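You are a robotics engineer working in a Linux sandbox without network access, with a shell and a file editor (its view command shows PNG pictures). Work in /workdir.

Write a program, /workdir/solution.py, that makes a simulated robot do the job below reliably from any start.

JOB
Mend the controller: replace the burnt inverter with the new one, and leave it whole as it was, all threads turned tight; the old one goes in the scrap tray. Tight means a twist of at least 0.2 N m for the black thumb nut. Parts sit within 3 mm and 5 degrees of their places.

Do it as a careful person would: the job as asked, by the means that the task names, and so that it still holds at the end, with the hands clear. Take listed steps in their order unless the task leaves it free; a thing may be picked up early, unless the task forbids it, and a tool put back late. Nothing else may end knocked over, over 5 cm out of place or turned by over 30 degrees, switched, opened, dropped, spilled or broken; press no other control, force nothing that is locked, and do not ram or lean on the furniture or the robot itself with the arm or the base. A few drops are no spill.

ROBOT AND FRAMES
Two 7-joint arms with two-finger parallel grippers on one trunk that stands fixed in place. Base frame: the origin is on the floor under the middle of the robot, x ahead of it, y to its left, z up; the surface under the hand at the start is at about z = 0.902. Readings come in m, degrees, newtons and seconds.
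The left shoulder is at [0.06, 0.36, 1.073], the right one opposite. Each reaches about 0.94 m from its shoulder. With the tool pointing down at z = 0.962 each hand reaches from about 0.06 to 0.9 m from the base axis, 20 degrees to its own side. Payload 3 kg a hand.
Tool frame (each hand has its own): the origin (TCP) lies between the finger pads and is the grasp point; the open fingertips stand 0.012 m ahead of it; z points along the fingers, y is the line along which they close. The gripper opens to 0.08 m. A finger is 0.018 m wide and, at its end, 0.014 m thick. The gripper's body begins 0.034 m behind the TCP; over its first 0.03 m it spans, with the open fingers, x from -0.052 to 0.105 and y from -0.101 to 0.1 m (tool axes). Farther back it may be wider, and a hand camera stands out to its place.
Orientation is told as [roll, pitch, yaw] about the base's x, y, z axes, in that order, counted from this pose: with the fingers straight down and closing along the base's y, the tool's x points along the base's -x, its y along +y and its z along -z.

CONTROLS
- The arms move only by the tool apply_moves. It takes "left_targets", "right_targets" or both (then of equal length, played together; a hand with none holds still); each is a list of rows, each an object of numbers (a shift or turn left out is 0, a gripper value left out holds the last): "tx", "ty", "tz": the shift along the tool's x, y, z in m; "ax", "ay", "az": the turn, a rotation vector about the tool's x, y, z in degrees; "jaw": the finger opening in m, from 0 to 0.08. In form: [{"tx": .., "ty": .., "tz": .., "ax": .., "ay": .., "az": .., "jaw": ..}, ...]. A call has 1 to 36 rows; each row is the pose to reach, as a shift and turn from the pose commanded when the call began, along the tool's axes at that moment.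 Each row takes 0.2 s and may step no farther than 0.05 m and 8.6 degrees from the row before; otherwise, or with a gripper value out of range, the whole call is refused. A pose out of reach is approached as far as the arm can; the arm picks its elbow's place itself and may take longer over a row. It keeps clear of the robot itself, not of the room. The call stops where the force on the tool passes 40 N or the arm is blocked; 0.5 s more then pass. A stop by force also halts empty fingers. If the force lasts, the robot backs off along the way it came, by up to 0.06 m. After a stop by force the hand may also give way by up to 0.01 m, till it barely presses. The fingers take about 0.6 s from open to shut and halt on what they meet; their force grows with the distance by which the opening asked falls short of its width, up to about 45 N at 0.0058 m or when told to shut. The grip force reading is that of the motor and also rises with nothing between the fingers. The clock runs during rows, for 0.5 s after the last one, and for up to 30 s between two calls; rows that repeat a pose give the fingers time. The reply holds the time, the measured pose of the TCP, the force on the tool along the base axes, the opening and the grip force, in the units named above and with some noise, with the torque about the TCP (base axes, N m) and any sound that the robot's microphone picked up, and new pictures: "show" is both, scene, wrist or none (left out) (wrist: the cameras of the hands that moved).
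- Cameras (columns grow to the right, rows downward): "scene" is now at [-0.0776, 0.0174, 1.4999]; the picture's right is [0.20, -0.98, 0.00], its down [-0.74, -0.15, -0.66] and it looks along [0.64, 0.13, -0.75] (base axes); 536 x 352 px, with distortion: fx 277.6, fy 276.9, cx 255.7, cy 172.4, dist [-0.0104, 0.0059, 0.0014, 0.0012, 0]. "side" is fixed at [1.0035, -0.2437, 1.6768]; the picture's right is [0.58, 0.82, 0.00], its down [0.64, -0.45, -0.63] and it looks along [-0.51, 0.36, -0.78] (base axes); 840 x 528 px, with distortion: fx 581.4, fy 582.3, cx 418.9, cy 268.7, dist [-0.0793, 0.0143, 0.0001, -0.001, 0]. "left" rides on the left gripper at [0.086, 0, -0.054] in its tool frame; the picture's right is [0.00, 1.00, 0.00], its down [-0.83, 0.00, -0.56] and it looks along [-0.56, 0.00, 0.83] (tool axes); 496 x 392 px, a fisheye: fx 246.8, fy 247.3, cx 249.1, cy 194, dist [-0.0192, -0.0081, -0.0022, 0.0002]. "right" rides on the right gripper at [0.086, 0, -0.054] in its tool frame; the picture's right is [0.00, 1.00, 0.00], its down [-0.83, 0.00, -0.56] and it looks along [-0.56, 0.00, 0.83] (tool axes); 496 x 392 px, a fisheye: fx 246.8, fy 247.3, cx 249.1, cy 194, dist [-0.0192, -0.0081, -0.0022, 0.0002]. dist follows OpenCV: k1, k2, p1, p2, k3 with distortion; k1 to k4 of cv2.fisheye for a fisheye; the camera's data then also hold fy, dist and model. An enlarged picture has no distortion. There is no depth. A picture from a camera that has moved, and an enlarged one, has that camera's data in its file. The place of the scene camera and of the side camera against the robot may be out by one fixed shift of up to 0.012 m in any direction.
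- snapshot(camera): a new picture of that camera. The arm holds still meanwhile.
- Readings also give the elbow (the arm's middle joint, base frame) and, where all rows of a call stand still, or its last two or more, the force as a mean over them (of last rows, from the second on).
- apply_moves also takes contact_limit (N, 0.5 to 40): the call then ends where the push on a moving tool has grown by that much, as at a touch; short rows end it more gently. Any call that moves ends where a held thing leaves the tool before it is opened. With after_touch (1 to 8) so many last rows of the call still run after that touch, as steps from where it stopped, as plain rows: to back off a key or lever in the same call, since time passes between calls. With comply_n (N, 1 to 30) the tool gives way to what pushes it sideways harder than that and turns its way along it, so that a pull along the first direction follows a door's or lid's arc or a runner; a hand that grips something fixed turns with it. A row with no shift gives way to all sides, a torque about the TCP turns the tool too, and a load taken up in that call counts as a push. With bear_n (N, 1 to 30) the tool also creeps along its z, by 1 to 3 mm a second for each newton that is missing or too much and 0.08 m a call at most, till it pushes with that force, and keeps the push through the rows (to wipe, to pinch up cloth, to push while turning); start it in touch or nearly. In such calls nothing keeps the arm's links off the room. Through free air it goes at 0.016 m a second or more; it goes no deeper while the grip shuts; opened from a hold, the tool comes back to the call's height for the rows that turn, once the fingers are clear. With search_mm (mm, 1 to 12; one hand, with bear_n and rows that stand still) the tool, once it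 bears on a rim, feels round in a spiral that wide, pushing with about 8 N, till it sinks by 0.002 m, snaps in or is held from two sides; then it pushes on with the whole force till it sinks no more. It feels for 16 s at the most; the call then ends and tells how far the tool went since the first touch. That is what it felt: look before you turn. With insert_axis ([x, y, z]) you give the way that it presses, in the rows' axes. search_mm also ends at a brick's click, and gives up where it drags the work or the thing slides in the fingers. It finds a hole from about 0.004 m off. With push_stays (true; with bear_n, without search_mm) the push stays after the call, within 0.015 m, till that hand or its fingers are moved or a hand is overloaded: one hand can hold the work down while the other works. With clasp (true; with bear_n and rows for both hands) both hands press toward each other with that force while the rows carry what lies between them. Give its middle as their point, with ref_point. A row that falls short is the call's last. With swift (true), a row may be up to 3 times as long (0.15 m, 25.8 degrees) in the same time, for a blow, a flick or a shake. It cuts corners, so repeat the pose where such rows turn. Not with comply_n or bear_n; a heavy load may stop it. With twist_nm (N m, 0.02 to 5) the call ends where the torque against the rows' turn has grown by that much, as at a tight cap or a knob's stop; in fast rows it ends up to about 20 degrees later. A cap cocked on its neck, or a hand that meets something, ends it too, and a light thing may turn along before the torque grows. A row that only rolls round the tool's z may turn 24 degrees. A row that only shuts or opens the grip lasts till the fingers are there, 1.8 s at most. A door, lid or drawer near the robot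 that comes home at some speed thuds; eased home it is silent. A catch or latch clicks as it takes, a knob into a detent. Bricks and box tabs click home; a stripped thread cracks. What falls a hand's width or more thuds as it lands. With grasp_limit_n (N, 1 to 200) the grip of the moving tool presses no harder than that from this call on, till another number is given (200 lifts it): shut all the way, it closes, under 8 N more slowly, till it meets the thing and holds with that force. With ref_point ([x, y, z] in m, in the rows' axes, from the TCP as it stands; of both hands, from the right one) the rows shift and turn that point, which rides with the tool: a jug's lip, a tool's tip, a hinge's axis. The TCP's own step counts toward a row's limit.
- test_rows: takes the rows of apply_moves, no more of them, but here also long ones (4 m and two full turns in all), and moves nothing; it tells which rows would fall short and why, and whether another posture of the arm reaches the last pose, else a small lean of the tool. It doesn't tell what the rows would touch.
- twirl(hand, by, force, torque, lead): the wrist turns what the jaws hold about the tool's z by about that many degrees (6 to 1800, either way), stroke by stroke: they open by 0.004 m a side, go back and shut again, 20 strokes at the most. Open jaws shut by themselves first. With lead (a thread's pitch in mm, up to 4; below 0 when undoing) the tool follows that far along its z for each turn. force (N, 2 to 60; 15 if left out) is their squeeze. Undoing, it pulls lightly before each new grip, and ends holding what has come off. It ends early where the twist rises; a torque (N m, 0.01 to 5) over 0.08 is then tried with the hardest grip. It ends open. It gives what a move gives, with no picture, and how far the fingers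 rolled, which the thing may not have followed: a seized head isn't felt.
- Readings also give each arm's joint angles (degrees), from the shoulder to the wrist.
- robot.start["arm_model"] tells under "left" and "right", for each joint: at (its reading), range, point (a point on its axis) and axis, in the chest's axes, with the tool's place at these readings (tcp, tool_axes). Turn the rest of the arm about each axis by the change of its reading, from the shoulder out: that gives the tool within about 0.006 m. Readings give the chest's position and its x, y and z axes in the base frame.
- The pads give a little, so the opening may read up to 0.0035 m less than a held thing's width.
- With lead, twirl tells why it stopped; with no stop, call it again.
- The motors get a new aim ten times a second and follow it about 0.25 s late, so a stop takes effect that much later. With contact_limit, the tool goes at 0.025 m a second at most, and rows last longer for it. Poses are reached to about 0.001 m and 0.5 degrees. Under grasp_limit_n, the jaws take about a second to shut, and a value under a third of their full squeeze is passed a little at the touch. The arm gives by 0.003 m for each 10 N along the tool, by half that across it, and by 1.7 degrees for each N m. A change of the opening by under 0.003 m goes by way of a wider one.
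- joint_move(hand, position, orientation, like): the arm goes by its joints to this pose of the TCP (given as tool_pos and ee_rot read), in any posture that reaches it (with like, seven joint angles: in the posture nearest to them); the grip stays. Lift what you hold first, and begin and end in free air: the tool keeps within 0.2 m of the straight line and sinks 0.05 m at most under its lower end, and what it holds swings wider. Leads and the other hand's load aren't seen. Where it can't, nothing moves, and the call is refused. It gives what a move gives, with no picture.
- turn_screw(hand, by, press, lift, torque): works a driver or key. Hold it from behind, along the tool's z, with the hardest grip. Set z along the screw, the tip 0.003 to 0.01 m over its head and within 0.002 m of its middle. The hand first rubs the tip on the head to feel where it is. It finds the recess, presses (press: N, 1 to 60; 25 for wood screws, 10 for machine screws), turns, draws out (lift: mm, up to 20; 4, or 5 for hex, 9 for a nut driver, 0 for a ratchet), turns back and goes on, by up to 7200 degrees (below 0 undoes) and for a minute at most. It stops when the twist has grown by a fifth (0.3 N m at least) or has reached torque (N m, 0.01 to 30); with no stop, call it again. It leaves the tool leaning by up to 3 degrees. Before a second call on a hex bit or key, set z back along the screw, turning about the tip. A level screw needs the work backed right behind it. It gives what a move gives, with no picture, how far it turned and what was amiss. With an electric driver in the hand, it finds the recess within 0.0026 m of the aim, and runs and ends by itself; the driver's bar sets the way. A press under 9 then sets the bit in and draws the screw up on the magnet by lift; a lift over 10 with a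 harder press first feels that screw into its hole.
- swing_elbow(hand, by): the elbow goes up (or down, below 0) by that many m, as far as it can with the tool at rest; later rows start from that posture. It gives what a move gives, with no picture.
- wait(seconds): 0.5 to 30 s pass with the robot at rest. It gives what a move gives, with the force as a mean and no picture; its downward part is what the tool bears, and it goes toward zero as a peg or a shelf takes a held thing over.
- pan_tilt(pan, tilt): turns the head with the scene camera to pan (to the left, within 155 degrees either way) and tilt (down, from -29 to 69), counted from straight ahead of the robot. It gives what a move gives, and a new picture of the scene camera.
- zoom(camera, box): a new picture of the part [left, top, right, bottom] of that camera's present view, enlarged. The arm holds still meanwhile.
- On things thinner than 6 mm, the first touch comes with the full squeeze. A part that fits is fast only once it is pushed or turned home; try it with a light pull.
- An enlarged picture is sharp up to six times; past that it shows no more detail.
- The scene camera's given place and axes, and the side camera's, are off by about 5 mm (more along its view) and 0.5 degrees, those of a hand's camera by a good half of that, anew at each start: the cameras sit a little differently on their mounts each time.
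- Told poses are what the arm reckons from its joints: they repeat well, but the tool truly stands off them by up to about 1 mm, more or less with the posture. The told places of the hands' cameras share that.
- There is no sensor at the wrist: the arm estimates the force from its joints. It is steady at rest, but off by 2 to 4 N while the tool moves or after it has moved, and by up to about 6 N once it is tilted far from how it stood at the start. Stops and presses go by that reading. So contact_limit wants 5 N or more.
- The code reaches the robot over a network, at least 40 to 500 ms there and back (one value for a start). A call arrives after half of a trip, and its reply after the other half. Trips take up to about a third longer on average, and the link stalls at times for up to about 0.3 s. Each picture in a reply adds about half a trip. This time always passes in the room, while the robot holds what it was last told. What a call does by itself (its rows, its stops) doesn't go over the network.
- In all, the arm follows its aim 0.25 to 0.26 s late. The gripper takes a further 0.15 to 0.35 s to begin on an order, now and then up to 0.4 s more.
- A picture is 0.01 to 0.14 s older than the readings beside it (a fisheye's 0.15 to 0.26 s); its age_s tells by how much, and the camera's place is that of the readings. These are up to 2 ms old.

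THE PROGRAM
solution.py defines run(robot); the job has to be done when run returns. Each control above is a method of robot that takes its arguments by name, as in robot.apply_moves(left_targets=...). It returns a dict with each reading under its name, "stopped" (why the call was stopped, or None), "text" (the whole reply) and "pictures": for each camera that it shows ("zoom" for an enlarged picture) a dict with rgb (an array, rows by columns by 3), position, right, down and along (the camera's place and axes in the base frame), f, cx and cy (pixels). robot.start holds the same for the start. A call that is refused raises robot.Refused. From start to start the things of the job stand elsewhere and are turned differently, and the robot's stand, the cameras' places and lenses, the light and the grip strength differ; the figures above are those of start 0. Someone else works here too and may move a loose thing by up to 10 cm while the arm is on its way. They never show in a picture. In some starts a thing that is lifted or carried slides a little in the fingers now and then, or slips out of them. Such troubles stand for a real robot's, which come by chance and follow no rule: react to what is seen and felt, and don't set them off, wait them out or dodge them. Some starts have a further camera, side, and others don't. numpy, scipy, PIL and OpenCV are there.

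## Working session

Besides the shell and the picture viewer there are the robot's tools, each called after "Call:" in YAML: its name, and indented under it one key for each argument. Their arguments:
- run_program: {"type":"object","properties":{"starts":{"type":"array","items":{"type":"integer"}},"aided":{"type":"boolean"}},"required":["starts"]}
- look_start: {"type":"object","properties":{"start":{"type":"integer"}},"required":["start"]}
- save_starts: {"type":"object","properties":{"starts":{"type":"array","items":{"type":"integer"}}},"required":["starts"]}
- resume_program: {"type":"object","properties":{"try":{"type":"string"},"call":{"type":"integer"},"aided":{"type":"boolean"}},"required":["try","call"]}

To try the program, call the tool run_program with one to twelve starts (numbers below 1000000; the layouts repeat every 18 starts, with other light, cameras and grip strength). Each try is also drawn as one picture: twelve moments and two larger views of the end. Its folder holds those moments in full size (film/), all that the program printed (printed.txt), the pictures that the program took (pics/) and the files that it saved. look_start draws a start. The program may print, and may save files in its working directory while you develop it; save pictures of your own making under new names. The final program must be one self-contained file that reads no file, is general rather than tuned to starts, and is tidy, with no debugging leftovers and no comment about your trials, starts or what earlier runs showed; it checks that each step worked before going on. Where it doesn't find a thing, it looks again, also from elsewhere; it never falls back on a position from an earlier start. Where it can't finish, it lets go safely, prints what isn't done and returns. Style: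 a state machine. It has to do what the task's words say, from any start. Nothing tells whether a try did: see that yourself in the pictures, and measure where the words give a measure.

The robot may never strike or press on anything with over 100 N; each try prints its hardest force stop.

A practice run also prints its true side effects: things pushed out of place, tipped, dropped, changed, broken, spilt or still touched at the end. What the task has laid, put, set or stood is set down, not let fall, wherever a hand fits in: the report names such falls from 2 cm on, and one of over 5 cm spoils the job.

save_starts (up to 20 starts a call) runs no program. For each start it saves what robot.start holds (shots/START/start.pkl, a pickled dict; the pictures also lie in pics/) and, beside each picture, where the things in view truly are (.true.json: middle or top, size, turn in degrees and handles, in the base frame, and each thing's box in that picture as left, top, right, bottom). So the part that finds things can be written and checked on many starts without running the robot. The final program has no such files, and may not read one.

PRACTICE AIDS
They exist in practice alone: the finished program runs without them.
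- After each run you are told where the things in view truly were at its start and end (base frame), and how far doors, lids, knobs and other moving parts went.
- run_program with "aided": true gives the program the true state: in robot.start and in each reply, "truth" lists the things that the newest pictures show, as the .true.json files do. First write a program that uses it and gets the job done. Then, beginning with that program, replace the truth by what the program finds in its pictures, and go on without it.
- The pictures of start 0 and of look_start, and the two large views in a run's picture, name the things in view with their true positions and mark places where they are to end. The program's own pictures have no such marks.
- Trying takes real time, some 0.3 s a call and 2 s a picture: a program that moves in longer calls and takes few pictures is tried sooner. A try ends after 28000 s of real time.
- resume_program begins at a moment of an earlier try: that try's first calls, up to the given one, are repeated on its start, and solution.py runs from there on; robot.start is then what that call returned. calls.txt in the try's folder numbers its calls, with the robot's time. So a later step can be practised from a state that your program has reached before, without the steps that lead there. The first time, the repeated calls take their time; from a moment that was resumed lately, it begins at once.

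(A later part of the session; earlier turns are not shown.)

```bash
cd /workdir && ls && cat build.sh && wc -l src/* && diff -rq src src_045; cp -r src src_050
```

```text
brk.py
build.sh
cal0.py
cal1.py
cal2.py
cal3.py
cal4.py
cal5.py
col.py
dat.py
dev.py
devtail.py
e1.py
e2.py
e3.py
e4.py
e5.py
ed.py
final_037.py
fv.py
inj.py
lg.sh
lib0.py
lk.py
log.txt
mkres.py
mock.py
mont.py
pics
probe.py
refit.py
res.py
res274.py
runs
shots
solution.py
src
src_020
src_021
src_022
src_024
src_029
src_033
src_034
src_037
src_045
start0
summ.py
t1.py
t10.py
t11.py
t12.py
t13.py
t14.py
t15.py
t16.py
t17.py
t18.py
t19.py
t2.py
t20.py
t21.py
t22.py
t23.py
t24.py
t25.py
t26.py
t27.py
t28.py
t29.py
t3.py
t30.py
t31.py
t4.py
t5.py
t6.py
t7.py
t8.py
t9.py
t_find.py
top.py
top0.py
v
vis.py
#!/bin/bash
# build.sh [final] [extra files]
cd /workdir
if [ "$1" = final ]; then cat src/*.py > solution.py; else cat src/*.py devtail.py "$@" > solution.py; fi
python -c "import ast;ast.parse(open('solution.py').read())" && wc -l solution.py
  102 src/a_geom.py
   90 src/b1_shape.py
  125 src/b2_parts.py
  192 src/c1_see.py
  173 src/c2_bench.py
  337 src/d_arm.py
  291 src/e_work.py
  536 src/f_job.py
 1846 total
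Files src/b2_parts.py and src_045/b2_parts.py differ
Files src/c2_bench.py and src_045/c2_bench.py differ
Files src/d_arm.py and src_045/d_arm.py differ
Files src/e_work.py and src_045/e_work.py differ
Files src/f_job.py and src_045/f_job.py differ
```

```bash
cd /workdir && cat src/e_work.py
```

```text
# ---------------------------------------------------------------- finding and moving things

Plan = collections.namedtuple("Plan", "cost arm grip goal")


def opening_for(grip):
    return min(0.08, grip.width + PLAY)


def joined(starts, ends):
    """The easiest of the end plans whose arm and grip a start plan shares, or None."""
    costs = {(plan.arm, id(plan.grip)): plan.cost for plan in starts}
    plans = [plan._replace(cost=plan.cost + costs[key]) for plan in ends if (key := (plan.arm, id(plan.grip))) in costs]
    return min(plans, key=lambda plan: plan.cost, default=None)


class Planner:
    """Chooses the arm and the grip with which one thing gets from pose to pose."""

    def __init__(self, bench, thing, choices):
        self.bench, self.thing, self.choices = bench, thing, list(choices)
        self.others, self.obstacles = bench.solids(but=[thing]), bench.obstacles(but=[thing])

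    def strain(self, arm, grip, frame):
        kind, tool = self.thing.kind, frame @ grip.frame
        strain = arm.strain(tool, tool[2, 3] - kind.bottom(frame), [*self.others, (kind, frame)])
        return strain + 2 * self.bench.failures_near(tool)

    def has_room(self, plan):
        return plan.arm.has_room(plan.goal @ plan.grip.frame, opening_for(plan.grip), self.obstacles)

    def holds(self, frame, arriving=False):
        """The ways to take the thing from a pose, or to leave it there, the easiest first."""
        plans = [Plan(grip.cost + self.strain(arm, grip, goal), arm, grip, goal) for arm, grip in self.choices
                 if (goal := frame @ grip.askew if arriving else frame)[2, :3] @ grip.frame[:3, 2] < -0.4]
        return sorted((plan for plan in plans if plan.cost < np.inf and self.has_room(plan)),
                      key=lambda plan: plan.cost)

    def carry(self, holds, goals):
        """The easiest of the holds that also works at one of the goals, or None."""
        plans = [Plan(cost + self.strain(arm, grip, goal) + angle_between(start, goal) / 300, arm, grip, goal)
                 for cost, arm, grip, start in holds for goal in goals]
        plans = sorted((plan for plan in plans if plan.cost < np.inf), key=lambda plan: plan.cost)
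        return next(filter(self.has_room, plans), None)

    def detour(self, holds, goals):
        """A plan that sets the thing down on the shortest way to a grip that suits a goal, or None.

        Without goals, the aim is to have it upright.
        """
        kind, arms, near = self.thing.kind, {plan.arm for plan in holds}, np.array([0.6, self.thing.at[1] / 2, 0])
        goals = goals or next(self.bench.free_places(self.thing, kind.rests[:1], arms, near), [])[::3]
        last_holds = [plan for goal in goals[:4] for plan in self.holds(goal) if not plan.grip.blind]
        for rests, regrips in ((kind.rests[:1], 1), (kind.rests, 3)):
            places = self.bench.free_places(self.thing, rests, arms, near, spacing=0.06)
            stops = [stop for poses in itertools.islice(places, 6) for stop in poses]
            holds_at = functools.cache(lambda index, arriving: self.holds(stops[index], arriving))
            onward = last_holds
            for _ in range(regrips):
                onward = [plan._replace(cost=plan.cost + way_on.cost) for index in range(len(stops))
                          if (way_on := joined(holds_at(index, False), onward)) for plan in holds_at(index, True)]
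                if plan := joined(holds, onward):
                    return plan
        return self.aside(holds, kind.rests, near)

    def aside(self, holds, rests, near, shun=()):
        """A plan that sets the thing down on a bare spot, or None."""
        holds = [plan for plan in holds if any((rest @ plan.grip.frame)[2, 2] < -0.45 for rest in rests)][:24]
        places = self.bench.free_places(self.thing, rests, {plan.arm for plan in holds}, near, shun)
        return next(filter(None, (self.carry(holds, poses) for poses in places)), None) if holds else None


class Worker:
    """Looks for things, takes them and sets them down."""

    LOOKOUTS = [((0.76, 0.21, 0.30), -125, 15), ((0.56, 0.26, 0.32), -80, 10),      # for the left hand
                ((0.70, 0.17, 0.22), -90, 5), ((0.58, 0.20, 0.22), -10, 25), ((0.80, 0.20, 0.22), -170, 30)]

    def __init__(self, robot, things):
        link, self.bench = Link(robot), Bench(things)
        self.arms = [Arm(link, name, self.bench) for name in ("left", "right")]
        self.lettering = None

    def other(self, arm):
        return self.arms[arm is self.arms[0]]

    def handiest(self, at):
        return min(self.arms, key=lambda arm: length(at - arm.shoulder))

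    def survey(self, needed, also=()):
        """Charts the bench from above, and finds the things anew, from more places if need be."""
        views, missing = [], [*needed, *also]
        for lookouts in (self.LOOKOUTS[:2], self.LOOKOUTS[2:]):
            if set(missing) & set(needed):
                views += [self.look_down(arm, *lookout) for lookout in lookouts for arm in self.arms]
                missing = [thing for thing in missing if not self.confirm(thing)]
                self.bench.chart(views)
                missing = [thing for thing in missing if not self.find(thing, views)]
                for arm in self.arms:
                    arm.park()
        self.bench.chart(views)

    def look_down(self, arm, at, yaw, lean):
        if arm.width < 0.075:
            arm.jaws(0.08)
        arm.travel(tool_pose(np.multiply(at, (1, arm.side, 1)) + UP * Bench.HEIGHT, arm.side * yaw, lean))
        arm.calibrate()
        view = arm.snapshot()
        arm.mat = view.mat = self.bench.mat_colour(view)
        return view

    def confirm(self, thing):
        """Looks whether a thing is where it was last known, or back on its seat."""
        thing.forget()
        may_be_home = thing.seat is not None and thing.carrier.known
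        for guess in thing.last_poses + ([thing.home] if may_be_home else []):
            if self.refit(thing, guess, self.inspect(thing, guess[:3, 3]), 5):
                return True
        return False

    def find(self, thing, views):
        """Looks for a thing all over the bench. Its ends look alike, so the lesser turn is assumed."""
        best, most = None, DOUBTFUL
        for spot in self.bench.sightings(thing, views, 8):
            close = self.inspect(thing, thing.resting(np.eye(4), spot, 0)[:3, 3])
            for rest in thing.rests:
                guesses = [thing.resting(rest, spot, yaw) for yaw in range(0, 180, 20)]
                frame, alike = self.fit(thing, guesses, close, 8)
                if alike > most:
                    best, most = frame, alike
            if most > PLAIN:
                break
        if best is not None:
            last = thing.last_poses[0] if thing.last_poses else best
            thing.pose = min(best, best @ HALF_TURN, key=functools.partial(angle_between, last))
        return best is not None

    def inspect(self, thing, centre):
        """Close views of a spot where a thing may be; none if no arm gets there."""
        arm = self.handiest(centre)
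        tool = arm.viewpoint(centre, thing.kind.radius)
        if arm.strain(tool) == np.inf:
            return []
        self.other(arm).park()
        return self.close_views(arm, tool, centre, thing.kind.radius + 25 * MM, [thing])

    def fit(self, thing, guesses, views, doubt):
        """The thing's best pose within some mm of a guess, and its likeness. A loose part may lean."""
        kind = thing.kind
        swing = np.degrees(MM / kind.radius)
        frame, alike = best_fit(kind, guesses, views, (doubt, doubt, 2, 0, 0, min(12, doubt * swing)))
        dice = np.random.default_rng(0)
        while kind.grips and not thing.seated:
            scatter = [0.08 * kind.radius] * 3 + [8 + 6 * swing] * 2 + [swing]
            changes = dice.normal(0, scatter, (30 if 0.1 < alike < PLAIN else 0, 6))
            tilted, more_alike = best_fit(kind, [nudged(frame, change) for change in (STILL, *changes)], views,
                                          (3, 3, 5, 3 + 2 * swing, 3 + 2 * swing, 2 * swing))
            if more_alike <= 1.2 * alike:
                break
            frame, alike = tilted, more_alike
        if kind is NUT and abs(frame[2, 2]) < 0.7:      # on its rim it has a flat on top, and all are alike
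            frame = frame @ level((0, 0, 0), heading(frame[2]) - FLATS[0])
        sunk = max(0.0, Bench.HEIGHT - 1.5 * MM + kind.hang(frame) - frame[2, 3])
        return shifted(frame, UP * sunk), alike * (1 - sunk / (7 * MM)) * self.bench.admits(thing, frame)

    def refit(self, thing, guess, views, doubt):
        """Takes the thing's pose from the views and gives its likeness, or 0 if it is not near the guess."""
        frame, alike = self.fit(thing, around(guess, 2.5 * doubt * MM), views, doubt)
        if alike < thing.kind.likeness:
            return 0.0
        thing.pose = frame
        return alike

    def close_views(self, arm, tool, centre, radius, but):
        """Views of a ball from two places; the hand ends above the given pose."""
        hover = arm.raised(tool, arm.hang(tool) + 10 * MM)
        other = self.other(arm)
        asides = [shifted(hover, level((0, 0, 0), way)[:3, :3] @ (0.07, 0, 0.02)) for way in range(0, 360, 30)]
        asides.sort(key=lambda aside: length(((aside @ arm.mount)[:3, 3] - centre)[:2]))
        asides = (aside for aside in asides
                  if arm.strain(aside) < np.inf and arm.gap_to(other, aside) > Arm.GAP + 0.02
                  and arm.has_room(aside, arm.width, self.bench.obstacles(), other.solids(other.pose)))
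        views = []
        for stop in (*itertools.islice(asides, 1), hover):
            arm.travel(stop)
            views += arm.zoom(centre, radius, self.bench.solids(but))
        return views

    def locate(self, arm, thing, tool):
        """Measures a thing's pose closely, twice if in doubt; the hand ends above the given pose."""
        for _ in range(2):
            views = self.close_views(arm, tool, thing.at, thing.kind.radius + 10 * MM, [thing])
            alike = self.refit(thing, thing.pose, views, 3)
            if not alike:
                raise Trouble(f"the {thing.name} is not where it was")
            if alike > PLAIN:
                break
        if thing.kind.flip is not None and not thing.seated:
            flipped, as_alike = self.fit(thing, [thing.pose @ thing.kind.flip], views, 3)
            if as_alike > 1.1 * alike:
                thing.pose = flipped
        if thing.kind is MODULE and not thing.seated and thing.upright:
            if not reads_same_way(label_patch(views[0], thing.pose), self.lettering):
                thing.pose = thing.pose @ HALF_TURN
        return views

    def reach_round(self, arm, tool, opening):
        """Brings the open fingers from above to a grasp pose."""
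        if abs(arm.width - opening) > 3 * MM:
            arm.jaws(opening)
        before = tool @ pose((0, 0, -20 * MM))
        arm.travel(before)
        arm.lower(before, tool)
        arm.settle(tool)

    def grasp(self, arm, thing, grip):
        tool = thing.pose @ grip.frame
        try:
            self.reach_round(arm, tool, opening_for(grip))
            arm.seize(thing, grip)
        except Trouble:
            self.bench.failed_grasps.append(tool)
            raise

    def planner(self, thing):
        return Planner(self.bench, thing, itertools.product(self.arms, thing.kind.grips))

    def plan_take(self, thing, arms, goals, shun):
        """A plan for one of these arms, and whether it leads straight to a goal."""
        planner = self.planner(thing)
        holds = [plan for plan in planner.holds(thing.pose) if plan.arm in arms]
        if goals:
            plan = planner.carry([plan for plan in holds if not plan.grip.blind], goals)
        else:
            plan = planner.aside(holds, thing.kind.rests[:1], thing.at, shun)
        return (plan, True) if plan else (planner.detour(holds, goals) if holds else None, False)

    def take(self, thing, goals=(), shun=()):
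        """Grips a thing in a way that suits one of the goals, or a bare spot; gives the arm and the goal.

        Where no grip suits both ends, the thing is set down and gripped anew on the way.
        """
        for _ in range(8):
            plan, _ = self.plan_take(thing, self.arms, goals, shun)
            if not plan:
                self.make_room(thing)
                continue
            arm = plan.arm
            self.other(arm).park()
            self.locate(arm, thing, thing.pose @ plan.grip.frame)
            plan, direct = self.plan_take(thing, [arm], goals, shun)
            if plan:
                self.grasp(arm, thing, plan.grip)
                if direct:
                    return arm, plan.goal
                self.set_down(arm, plan.goal)
                thing.pose = plan.goal @ inverse(plan.grip.askew)
        raise Trouble(f"the {thing.name} cannot be gripped as it must be")

    def make_room(self, thing):
        """The chart makes clutter taller than it is, so a hand that finds no room may feel its way lower."""
        near = length((self.bench.clutter - thing.at)[:, :2]) < 0.15
        self.bench.clutter[near, 2] -= 6 * MM

    def set_down(self, arm, goal):
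        arm.travel(goal @ inverse(arm.load_pose))
        arm.measure_load(arm.load.kind.likeness)
        tool = goal @ inverse(arm.load_pose)
        arm.lower(shifted(tool, UP * 7 * MM))
        arm.move(shifted(tool, -UP * 4 * MM), step=MM, touch=5)
        arm.let_go()

    def relocate(self, thing, goals=(), shun=()):
        arm, goal = self.take(thing, goals, shun)
        self.set_down(arm, goal)
        self.locate(arm, thing, arm.pose)

    def put_aside(self, arm, shun=()):
        """Sets the load down on a bare spot, upright if the grip allows."""
        thing, frame = arm.load, arm.pose @ arm.load_pose
        holds = [Plan(0, arm, Grip(inverse(arm.load_pose), arm.width), frame)]
        planner = Planner(self.bench, thing, [])
        near = frame[:3, 3] + 0.15 * (arm.shoulder - frame[:3, 3])
        plan = (planner.aside(holds, thing.kind.rests[:1], near, shun)
                or planner.aside(holds, thing.kind.rests, near, shun))
        if not plan:
            raise Trouble(f"there is no room to set the {thing.name} down")
        self.set_down(arm, plan.goal)
        self.locate(arm, thing, arm.pose)
```

```bash
cd /workdir && cat src/f_job.py
```

```text
# ---------------------------------------------------------------- the job

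class State(enum.Enum):
    FIND = "find the things"
    DRAW_NEAR = "bring the controller within reach"
    NUTS_OFF = "take the nuts off"
    COVER_OFF = "take the cover off"
    PULL = "pull the burnt inverter"
    SCRAP = "put the burnt inverter in the scrap tray"
    PLUG = "plug the new inverter in"
    COVER_ON = "put the cover on"
    NUTS_ON = "do the nuts up tight"
    PUT_BACK = "leave the controller in its place"
    RECOVER = "clear the hands and look again"
    DONE = "done"


class Job(Worker):
    """The state machine. Each state does what is still to do of its step, and checks the outcome."""

    PITCH = 1.25 * MM
    STROKE = 240           # a multiple of the 30 degrees between a nut's corners, which the pads' grooves take
    THREAD = 9 * MM        # a nut that has risen this far is free
    NUT_OPENING, STUD_OPENING = 0.036, 0.028
    LIGHT_GRIP = 14        # lets a nut follow its thread between the pads
    TIGHT, TIGHT_ENOUGH = 0.45, 0.3        # N m; well over what is asked, as the reading is coarse
    PLUG_PUSH = 24
    TRIES = 7

    def __init__(self, robot):
        self.base = Thing("controller", BASE)
        self.cover = Thing("cover", COVER, self.base, pose(UP * 51 * MM))
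        self.nuts = [Thing("thumb nut", NUT, self.base, pose(np.array([end * STUD_X, 0, 85]) * MM))
                     for end in (1, -1)]
        self.burnt = Thing("burnt inverter", BURNT, self.base)
        self.sound = Thing("sound inverter", MODULE, self.base)
        self.spare = Thing("new inverter", MODULE, self.base)
        self.tray, self.holder = Thing("scrap tray", TRAY), Thing("spares holder", HOLDER)
        super().__init__(robot, [self.base, self.cover, *self.nuts, self.burnt, self.sound, self.spare,
                                 self.tray, self.holder])
        self.first_pose, self.drawn_by, self.scrapped = None, np.zeros(3), False
        self.machine = {State.FIND: (self.find_things, State.DRAW_NEAR),
                        State.DRAW_NEAR: (self.draw_near, State.NUTS_OFF),
                        State.NUTS_OFF: (self.remove_nuts, State.COVER_OFF),
                        State.COVER_OFF: (self.remove_cover, State.PULL),
                        State.PULL: (self.pull_burnt, State.SCRAP),
                        State.SCRAP: (self.scrap_burnt, State.PLUG),
                        State.PLUG: (self.fit_spare, State.COVER_ON),
                        State.COVER_ON: (self.fit_cover, State.NUTS_ON),
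                        State.NUTS_ON: (self.fit_nuts, State.PUT_BACK),
                        State.PUT_BACK: (self.put_back, State.DONE),
                        State.RECOVER: (self.recover, None)}

    def run(self):
        """Trouble in a step leads to RECOVER, and from there back to that step."""
        state = step = State.FIND
        troubles = collections.Counter()
        while state is not State.DONE and troubles[step] < self.TRIES:
            action, following = self.machine[state]
            try:
                action()
                state = step = following or step
            except (Trouble, ValueError, cv2.error) as trouble:      # the latter two: nothing usable in a picture
                print(f"{state.value}: {trouble}")
                troubles[step] += 1
                state = State.RECOVER
        with contextlib.suppress(Trouble):
            self.clear_hands()
        self.report(step)

    def report(self, step):
        undone = []
        while step is not State.DONE:
            undone.append(step.value)
            _, step = self.machine[step]
        print("Not done: " + "; ".join(undone) if undone else "The controller is mended.")

    def clear_hands(self):
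        for arm in sorted(self.arms, key=lambda arm: arm.load is not None):
            if arm.load:
                with contextlib.suppress(Trouble):
                    self.put_aside(arm)
            if arm.load:
                arm.move(shifted(arm.pose, UP * (Bench.HEIGHT - arm.pose[2, 3])), step=4 * MM, touch=6)
            if apart(arm.pose, arm.parking) > 0.01:
                arm.let_go()
                arm.park()

    def look_round(self):
        needed = [self.cover] + [self.base] * (not self.cover.seated)
        needed += [part for part in (self.spare, *self.nuts) if not part.seated]
        scrap = [self.tray] + [self.burnt] * (self.burnt.seat is not None and not self.burnt.seated)
        if self.scrapped:
            self.survey(needed, also=[self.tray, self.holder])
        else:
            self.survey(needed + scrap, also=[self.holder])

    def work_spots(self):
        """Where the hands will need room."""
        return [self.spare.at, *place(self.base.pose, [(0.1, 0, 0), (-0.1, 0, 0)])]

    def lay_aside(self, thing):
        """Sees to it that a thing lies on the bench; the cover also has to be upright and clear of the controller."""
        high = thing.kind.bottom(thing.pose) > Bench.HEIGHT + 20 * MM
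        near = not BASE.clears(self.base.pose, place(thing.pose, thing.kind.skin), 5 * MM)
        if high or (thing is self.cover and (near or not thing.upright)):
            self.relocate(thing, shun=self.work_spots())

    def is_home(self, thing, aside, above, turned):
        turn = min(angle_between(thing.pose @ flip, thing.home) for flip in (np.eye(4), HALF_TURN))
        return apart(thing.pose, thing.home) < aside and thing.at[2] - thing.home[2, 3] < above and turn < turned

    def in_socket(self, module):
        return self.is_home(module, 8 * MM, 10 * MM, 15)

    def sits_right(self, part):
        return self.is_home(part, 3 * MM, *((1.6 * MM, 2) if part is self.cover else (3 * MM, 5)))

    # the states

    def find_things(self):
        if not self.base.known:
            self.look_round()
        missing = [thing.name for thing in (self.base, self.spare, self.tray) if not thing.known]
        if missing:
            raise Trouble("not to be seen: " + ", ".join(missing))
        self.first_pose = self.base.pose

    def draw_near(self):
        if not self.in_reach(self.base.pose, 6 * MM):
            goal = next((goal for goal in self.controller_places() if self.in_reach(goal, 12 * MM)), None)
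            if goal is None:
                raise Trouble("the controller is out of reach")
            self.shift_controller(goal)

    def remove_nuts(self):
        shun = self.work_spots()
        if plan := self.plan_take(self.cover, self.arms, (), shun)[0]:       # the best spot is kept for the cover
            shun.extend(place(plan.goal, [(x, 0, 0) for x in both_ways(0, 0.055)]))
        for nut in self.nuts:
            if self.on_stud(nut):
                self.put_aside(self.unscrew(nut), shun)
        for nut in self.nuts:
            self.lay_aside(nut)

    def remove_cover(self):
        self.lay_aside(self.cover)

    def pull_burnt(self):
        if self.burnt.seat is None:
            self.tell_modules()
        if not self.in_socket(self.burnt):
            return
        self.burnt.seated = True
        plan = self.plan_pull(self.bench, self.burnt)
        if not plan:
            raise Trouble("the two hands find no room at the controller")
        puller, grip, hold = plan
        helper = self.other(puller)
        puller.park()
        self.locate(helper, self.base, self.base.pose @ hold)
        self.reach_round(helper, self.base.pose @ hold, self.STUD_OPENING)
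        unloaded = helper.force()
        helper.jaws(0)
        if not 3 * MM < helper.width < 11 * MM:
            raise Trouble("the fingers did not close on the stud")
        pressed = helper.press(22, unloaded)
        away = 0.07 * (unit(self.burnt.at - helper.pose[:3, 3]) + unit(puller.shoulder - self.burnt.at))
        puller.travel(shifted(self.burnt.pose @ grip.frame, away))
        self.locate(puller, self.base, self.burnt.pose @ grip.frame)
        self.grasp(puller, self.burnt, grip)
        puller.move(shifted(puller.pose, UP * 18 * MM), step=1.5 * MM)
        helper.ease_off(pressed)
        helper.jaws(self.STUD_OPENING)
        helper.move(helper.pose @ pose((0, 0, -0.06)))
        helper.park()

    def scrap_burnt(self):
        if not any(arm.load for arm in self.arms) and self.in_tray(self.burnt):
            self.scrapped = True
            return
        arm = next((arm for arm in self.arms if arm.load), None) or self.take(self.burnt, self.tray_places())[0]
        if not self.plan_scrap(arm):
            self.put_aside(arm, self.work_spots())
            arm = self.take(self.burnt, self.tray_places())[0]
        self.locate(arm, self.tray, self.plan_scrap(arm, must=True).goal @ inverse(arm.load_pose))
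        self.set_down(arm, self.plan_scrap(arm, must=True).goal)
        self.locate(arm, self.tray, arm.pose)
        self.locate(arm, self.burnt, arm.pose)
        self.scrapped = self.in_tray(self.burnt)
        if not self.scrapped:
            raise Trouble("the burnt inverter is not in the tray")

    def fit_spare(self):
        if self.in_socket(self.spare):
            arm, _ = self.take(self.spare, [self.spare.pose])
            arm.move(shifted(arm.pose, -UP * 18 * MM), step=1.5 * MM, touch=self.PLUG_PUSH)
        else:
            arm, _ = self.take(self.spare, [self.spare.home])
            self.plug_in(arm)
        arm.let_go()
        self.check_home(arm, self.spare)

    def fit_cover(self):
        if not self.sits_right(self.cover):
            arm, _ = self.take(self.cover, [self.cover.home])
            self.locate(arm, self.base, self.cover.home @ inverse(arm.load_pose))
            self.slip_on(arm, self.cover.home, above=25 * MM, within=7 * MM)
            arm.let_go(jostle=True)
            self.check_home(arm, self.cover)
        self.cover.seated = True

    def fit_nuts(self):
        for nut in self.nuts:
            if not self.on_stud(nut):
                self.start_nut(nut)
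            if not nut.seated:
                self.screw_down(nut)

    def put_back(self):
        if length(self.drawn_by) > 0.03 or angle_between(self.base.pose, self.first_pose) > 20:
            self.shift_controller(pose(self.base.at - self.drawn_by, turn_of(self.first_pose)))

    def recover(self):
        self.clear_hands()
        self.look_round()
        if self.first_pose is not None and apart(self.base.pose, shifted(self.first_pose, self.drawn_by)) > 0.02:
            self.draw_near()

    # the controller as a whole

    def in_reach(self, frame, margin):
        """Whether the arms could do their work with the controller there, or a little farther off."""
        base = Thing("controller", BASE)
        base.pose = shifted(frame, (margin, 0, 0))
        modules = [Thing("inverter", BURNT, base, seat) for seat in SOCKETS]
        studs = place(base.pose, np.array([(STUD_X, 0, 125), (-STUD_X, 0, 125)]) * MM)
        return (all(self.handiest(stud).stretch(tool_pose(stud, 0)) < Arm.STRETCH for stud in studs)
                and all(self.plan_pull(Bench([base, *modules]), module) for module in modules))

    def controller_places(self):
        """Yields free places for the controller, the nearest first."""
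        aboard = [self.base] + [thing for thing in self.bench.things if thing.seated]
        aboard += [nut for nut in self.nuts if nut.known and self.on_stud(nut)]
        obstacles = self.bench.obstacles(but=aboard)
        for span, way in itertools.product(np.arange(10, 101, 5) * MM, both_ways(*range(0, 181, 30))):
            goal = shifted(self.base.pose, -span * level((0, 0, 0), way)[:3, 0])
            on_bench = self.bench.look_up(self.bench.top, place(goal, 1.2 * BASE.corners)).all()
            if on_bench and BASE.clears(goal, obstacles, 8 * MM):
                yield goal

    def cover_places(self, shun):
        """Yields other places to which a hand can carry the loose cover, the best first."""
        planner = self.planner(self.cover)
        holds = [plan for plan in planner.holds(self.cover.pose) if not plan.grip.blind]
        for poses in self.bench.free_places(self.cover, COVER.rests[:1], self.arms, self.cover.at, shun, spacing=0.015):
            if plan := planner.carry(holds, poses):
                yield plan.goal

    def ways_to_take(self, thing, other, frame):
        """The number of ways to take a thing if another were at a pose."""
        actual, other.pose = other.pose, frame
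        holds = self.planner(thing).holds(thing.pose)
        other.pose = actual
        return len(holds)

    def make_room(self, thing):
        """Moves the loose cover or the controller, if that gives the hands more ways to take a thing."""
        def helps(other, frame):
            return self.ways_to_take(thing, other, frame) > ways

        ways = self.ways_to_take(thing, self.base, self.base.pose)
        if thing is not self.cover and not self.cover.seated and helps(self.cover, shifted(self.cover.pose, -UP)):
            for goal in self.cover_places([thing.at]):
                if helps(self.cover, goal):
                    self.relocate(self.cover, [goal])
                    return
        for goal in self.controller_places():
            short_of_it = shifted(goal, 8 * MM * unit(self.base.at - goal[:3, 3]))
            if helps(self.base, short_of_it) and helps(self.base, goal) and self.in_reach(goal, 6 * MM):
                self.shift_controller(goal)
                return
        super().make_room(thing)

    def shift_controller(self, goal):
        """Eases the controller along the bench by its cover or, while it is open, by a stud."""
        handle, target = (self.cover, goal @ self.cover.seat) if self.cover.seated else (self.base, goal)
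        plans = [Plan(arm.stretch(handle.pose @ grip.frame) + grip.cost / 50, arm, grip, target)
                 for arm, grip in itertools.product(self.arms, handle.kind.grips)
                 if grip.frame[2, 2] < -0.9 and abs(arm.roll(target @ grip.frame)) < 120
                 and arm.has_room(handle.pose @ grip.frame, opening_for(grip), self.bench.obstacles())]
        if not plans:
            raise Trouble("no hand finds room at the controller")
        _, arm, grip, _ = min(plans, key=lambda plan: plan.cost)
        self.other(arm).park()
        self.locate(arm, handle, handle.pose @ grip.frame)
        self.reach_round(arm, handle.pose @ grip.frame, opening_for(grip))
        arm.jaws(0)
        tool = target @ grip.frame
        tool[2, 3] = arm.pose[2, 3]
        arm.move(shifted(arm.pose, UP * 2 * MM), shifted(tool, UP * 2 * MM), tool, step=3 * MM)
        arm.let_go()
        self.drawn_by += goal[:3, 3] - self.base.at
        for nut in self.nuts:
            if not nut.seated and nut.known and self.on_stud(nut):
                nut.pose = goal @ inverse(self.base.pose) @ nut.pose
        self.base.pose = goal
        self.locate(arm, handle, tool)

    def check_home(self, arm, part):
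        """Measures a part and the controller in the same views."""
        part.pose = part.home
        views = self.close_views(arm, arm.pose, part.at, part.kind.radius + 30 * MM, [part, self.base])
        if self.refit(part, part.home, views, 3):
            for view in views:
                view.blockers.append((part.kind, part.pose))
            self.refit(self.base, self.base.pose, views, 2)
            if self.sits_right(part):
                part.seated = True
                return
        raise Trouble(f"the {part.name} does not sit in its place")

    def slip_on(self, arm, goal, above, within, push=6):
        """Lowers the load from just above its goal till it is nearly there, trying round about if need be."""
        arm.travel(goal @ inverse(arm.load_pose))
        if not arm.measure_load(arm.load.kind.likeness):
            raise Trouble(f"the {arm.load.name} is not seen in the fingers as it should be")
        arm.travel(goal @ inverse(arm.load_pose))
        arm.lower(shifted(goal, UP * above) @ inverse(arm.load_pose))
        for offset in ((0, 0), *disc(3.2, sides=6)):
            arm.measure_load(0.4)       # down here a stud may be in the way
            tool = goal @ pose(np.append(offset, 0) * MM) @ inverse(arm.load_pose)
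            arm.settle(shifted(tool, UP * above), 0.3 * MM)
            if arm.push_down(tool, within, push):
                return
            arm.move(shifted(tool, UP * above))
        raise Trouble(f"the {arm.load.name} does not go into its place")

    # the inverters

    def tell_modules(self):
        """Sees which inverter is the burnt one, and which way the sound one's label reads."""
        arm = self.handiest(self.base.at)
        self.other(arm).park()
        tools = [self.base.pose @ tool_pose(UP * 0.14, yaw, lean) for yaw in (90, -90) for lean in (0, 15, 30)]
        views = self.locate(arm, self.base, min(tools, key=arm.strain))
        scorch = [likeness(BURNT, self.base.pose @ seat, 1, views) for seat in SOCKETS]
        if abs(scorch[0] - scorch[1]) < 0.2:
            raise Trouble("it is not clear which inverter is burnt")
        self.burnt.seat, self.sound.seat = SOCKETS if scorch[0] > scorch[1] else SOCKETS[::-1]
        self.spare.seat = self.burnt.seat
        self.burnt.seated = self.sound.seated = True
        self.lettering = label_patch(views[0], self.sound.pose)

    def plan_pull(self, bench, module):
        """The arm and grip for an inverter, and the other hand's hold on a stud, well apart; or None."""
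        base = module.carrier.pose
        high_grips = [grip for grip in module.kind.grips if hand_shape(55).bottom(grip.frame) > -12 * MM]
        pulls = Planner(bench, module, itertools.product(self.arms, high_grips)).holds(module.pose)
        holds = [tool_pose(np.array([end * STUD_X, 0, STUD_TOP - 11]) * MM, yaw, lean)
                 for end in (1, -1) for yaw in range(0, 360, 15) for lean in (-50, -40, -30, 30, 40, 50)]
        options = []
        for helper in self.arms:
            easy = [(helper.strain(base @ hold), hold) for hold in holds]
            easy = [(strain, hold, helper.skeleton(base @ hold)) for strain, hold in easy if strain < np.inf]
            for pull in (pull for pull in pulls if pull.arm is not helper):
                tool = module.pose @ pull.grip.frame
                bones = np.vstack([pull.arm.skeleton(stop) for stop in (tool, pull.arm.raised(tool))])
                gaps = [(distance.cdist(bones, others).min(), strain, hold) for strain, hold, others in easy]
                options += [(pull.cost + strain / 2 - 30 * gap, pull, hold)
                            for gap, strain, hold in gaps if gap > Arm.GAP]
        for _, pull, hold in sorted(options, key=lambda option: option[0]):
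            beside = [(hand_shape(55), shifted(module.pose @ pull.grip.frame, UP * rise)) for rise in (0, 0.03, 0.06)]
            if self.other(pull.arm).has_room(base @ hold, self.STUD_OPENING, bench.obstacles(), beside):
                return pull.arm, pull.grip, hold
        return None

    def tray_places(self):
        floor = [place(self.tray.pose, np.array([x, 0, -13]) * MM) for x in (0, 20, -20)]
        return [BURNT.resting(BURNT.rests[0], spot, yaw) for spot in floor for yaw in range(0, 360, 30)]

    def plan_scrap(self, arm, must=False):
        holds = [Plan(0, arm, Grip(inverse(arm.load_pose), arm.width), arm.pose @ arm.load_pose)]
        plan = Planner(self.bench, self.burnt, []).carry(holds, self.tray_places())
        if must and not plan:
            raise Trouble("the scrap tray is out of reach")
        return plan

    def in_tray(self, thing):
        return (abs(place(inverse(self.tray.pose), thing.at)) < np.array([58, 48, 18]) * MM).all()

    def plug_in(self, arm):
        socket = self.spare.home
        views = self.close_views(arm, socket @ inverse(arm.load_pose), socket[:3, 3] - UP * 12 * MM, 0.06, [self.base])
        if not self.refit(self.base, self.base.pose, views, 3):
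            raise Trouble("the controller is not where it was")
        self.slip_on(arm, self.spare.home, above=14 * MM, within=4.5 * MM, push=self.PLUG_PUSH)

    # the thumb nuts

    def on_stud(self, nut):
        height = nut.at[2] - nut.home[2, 3]
        return apart(nut.pose, nut.home) < 10 * MM and -8 * MM < height < 12 * MM and nut.pose[2, 2] > 0.9

    def nut_tool(self, arm, nut, way):
        """The upright grasp on two corners of a nut from which a stroke in this way begins."""
        yaw = arm.middle_yaw(nut.at) - way * self.STROKE / 2
        height = max(0.0, nut.home[2, 3] - nut.at[2]) + 8 * MM
        return tool_pose(nut.at + UP * height, yaw + wrap(heading(nut.pose[:, 0]) - yaw, 30))

    def locate_nut(self, arm, nut, tool):
        """Measures the cover and a nut on its stud in the same views."""
        views = self.close_views(arm, tool, nut.at, 40 * MM, [self.base, self.cover, nut])
        offset = inverse(self.cover.pose) @ nut.pose
        if not (self.refit(self.cover, self.cover.pose, views, 3)
                and self.refit(nut, self.cover.pose @ offset, views, 2) and self.on_stud(nut)):
            raise Trouble("the nut is not where it was")

    def reach_nut(self, nut, way):
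        arm = self.handiest(nut.at)
        self.other(arm).park()
        nut.unseat()
        self.locate_nut(arm, nut, self.nut_tool(arm, nut, way))
        self.reach_round(arm, self.nut_tool(arm, nut, way), self.NUT_OPENING + 5 * MM)
        return arm

    def stroke(self, arm, back, turn, rise, grip):
        """Opens, rolls back, grips, and turns; angles count anticlockwise from above."""
        rows = [row(STILL, jaw=self.NUT_OPENING)] * bool(back)
        rows += [row((0, 0, 0, 0, 0, -yaw)) for yaw in rolls(0, back)]
        rows += [row((0, 0, 0, 0, 0, -back), jaw=0.0)]
        rows += [row((0, 0, -rise * (yaw - back) / turn, 0, 0, -yaw)) for yaw in rolls(back, back + turn)]
        arm.play(rows, grasp_limit_n=grip)
        if abs(arm.width - 24.5 * MM) > 3 * MM:
            raise Trouble("the fingers did not close on the nut")

    def grip_hard(self, arm):
        """Grips a nut hard and presses on it, so that the controller does not turn along."""
        unloaded = arm.force()
        self.stroke(arm, 0, 0, 0, FULL_GRIP)
        return arm.press(18, unloaded)

    def unscrew(self, nut):
        """Ends with the nut in the hand, above its stud. One that is nearly off is tried before any stroke."""
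        arm = self.reach_nut(nut, 1)
        lead, risen = self.PITCH * self.STROKE / 360, max(0.0, nut.at[2] - nut.home[2, 3])
        back, needed, top = 0, 0, arm.pose[2, 3] - risen + self.THREAD
        if risen < self.THREAD - 3.5 * MM:
            back, needed = 90, int((self.THREAD - max(0.0, risen - 1.5 * MM)) / lead) + 1
            pressed = self.grip_hard(arm)
            arm.play([row((0, 0, 0, 0, 0, -yaw)) for yaw in range(6, back + 1, 6)])
            arm.ease_off(pressed)
        for strokes in (needed, 1, 1, 2):
            for _ in range(strokes):
                self.stroke(arm, -back, self.STROKE, np.clip(top - arm.pose[2, 3], 0, lead), self.LIGHT_GRIP)
                back = self.STROKE
            if self.comes_free(arm, nut):
                arm.seize(nut, NUT.grips[0])
                arm.rise()
                return arm
        raise Trouble("the nut does not come off its stud")

    def cover_in_sight(self, arm, nut, spread=(3, 3, 0, 0, 0, 3)):
        """Where the cover seems to be, from the hand that holds a nut; it may have turned about that."""
        blockers = self.bench.solids(but=[self.cover, self.base, nut]) + [(NUT, arm.pose @ inverse(NUT.grips[0].frame))]
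        views = arm.zoom((nut.at + self.cover.at) / 2, 0.07, blockers)
        turned = [level(nut.at, yaw) @ shifted(self.cover.pose, -nut.at) for yaw in (-18, -12, -6, 6)]
        return best_fit(COVER, around(self.cover.pose, 7 * MM) + turned, views, spread)[0]

    def comes_free(self, arm, nut):
        """Lifts a nut a little while turning it on; if it is held back or the cover follows, lowers it again."""
        def seat_height():
            return (self.cover_in_sight(arm, nut, (3, 3, 4, 2, 2, 3)) @ inverse(self.cover.seat) @ nut.seat)[2, 3]

        arm.jaws(0)
        start, before = arm.pose, seat_height()
        arm.move(nudged(start, (0, 0, 8 * MM, 0, 0, 15)), step=MM, touch=8)
        if arm.pose[2, 3] > start[2, 3] + 5 * MM and seat_height() < before + 2.5 * MM:
            return True
        arm.move(start, step=2 * MM)
        arm.jaws(self.NUT_OPENING)
        arm.settle(start)
        return False

    def start_nut(self, nut):
        """Slips a nut over its stud's tip, down to the thread."""
        arm, goal = self.take(nut, [nut.home @ level((0, 0, 0), yaw) for yaw in CORNERS])
        tip = shifted(nut.home, UP * 11 * MM)
        views = self.close_views(arm, shifted(goal, UP * 0.045) @ inverse(arm.load_pose), tip[:3, 3], 35 * MM,
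                                 [self.base, self.cover])
        if not self.refit(self.cover, self.cover.pose, views, 2):
            raise Trouble("the controller is not where it was")
        tip, _ = fit_edges(STUD, tip, views, (0.6, 0.6, 0.4, 0, 0, 0))
        goal[:3, 3] = tip[:3, 3] - UP * 4 * MM
        self.slip_on(arm, goal, above=15 * MM, within=5 * MM, push=5)
        arm.let_go()

    def screw_down(self, nut):
        """Runs a nut down lightly to just over the cover, and then turns it tight."""
        arm = self.reach_nut(nut, -1)
        loose_turn = 360 * (nut.at[2] - nut.home[2, 3] - 0.9 * MM) / self.PITCH
        back = 0
        while loose_turn > 30:
            turn = min(self.STROKE, loose_turn)
            self.stroke(arm, back, -turn, -self.PITCH * turn / 360, self.LIGHT_GRIP)
            back, loose_turn = turn, loose_turn - turn
        tight = any(self.tighten(arm, nut, back) for back in (back, *[self.STROKE] * 3))
        arm.let_go()
        nut.pose = nut.home
        self.locate_nut(arm, nut, arm.pose)
        if not tight or nut.at[2] - nut.home[2, 3] > 1.5 * MM:
            raise Trouble("the nut is not tight on the cover")
        nut.seated = True

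    def tighten(self, arm, nut, back):
        """One stroke in small steps with the hardest grip; tells whether the nut twice felt tight in it.

        The lower twist has to do once the nut's corners wedge the pads apart, or the cover turns along.
        """
        arm.play([row(STILL, jaw=self.NUT_OPENING)] + [row((0, 0, 0, 0, 0, -yaw)) for yaw in rolls(0, back)])
        step = self.STROKE / 36
        untwisted = np.mean([arm.twist(roll) for roll in (-step, step) * 4])
        pressed = self.grip_hard(arm)
        cover, narrowest, twists, signs = self.cover_in_sight(arm, nut), arm.width, [0.0], 0
        while signs < 2 and len(twists) <= 36:
            twists.append(arm.twist(step, self.PITCH * step / 360) - untwisted)
            twist, narrowest = np.mean(twists[-2:]), min(narrowest, arm.width)
            if twist > self.TIGHT or twist > self.TIGHT_ENOUGH and (
                    arm.width > narrowest + 0.6 * MM or angle_between(cover, self.cover_in_sight(arm, nut)) > 2.5):
                signs += 1
        arm.ease_off(pressed)
        return signs == 2


def run(robot):
    Job(robot).run()
```

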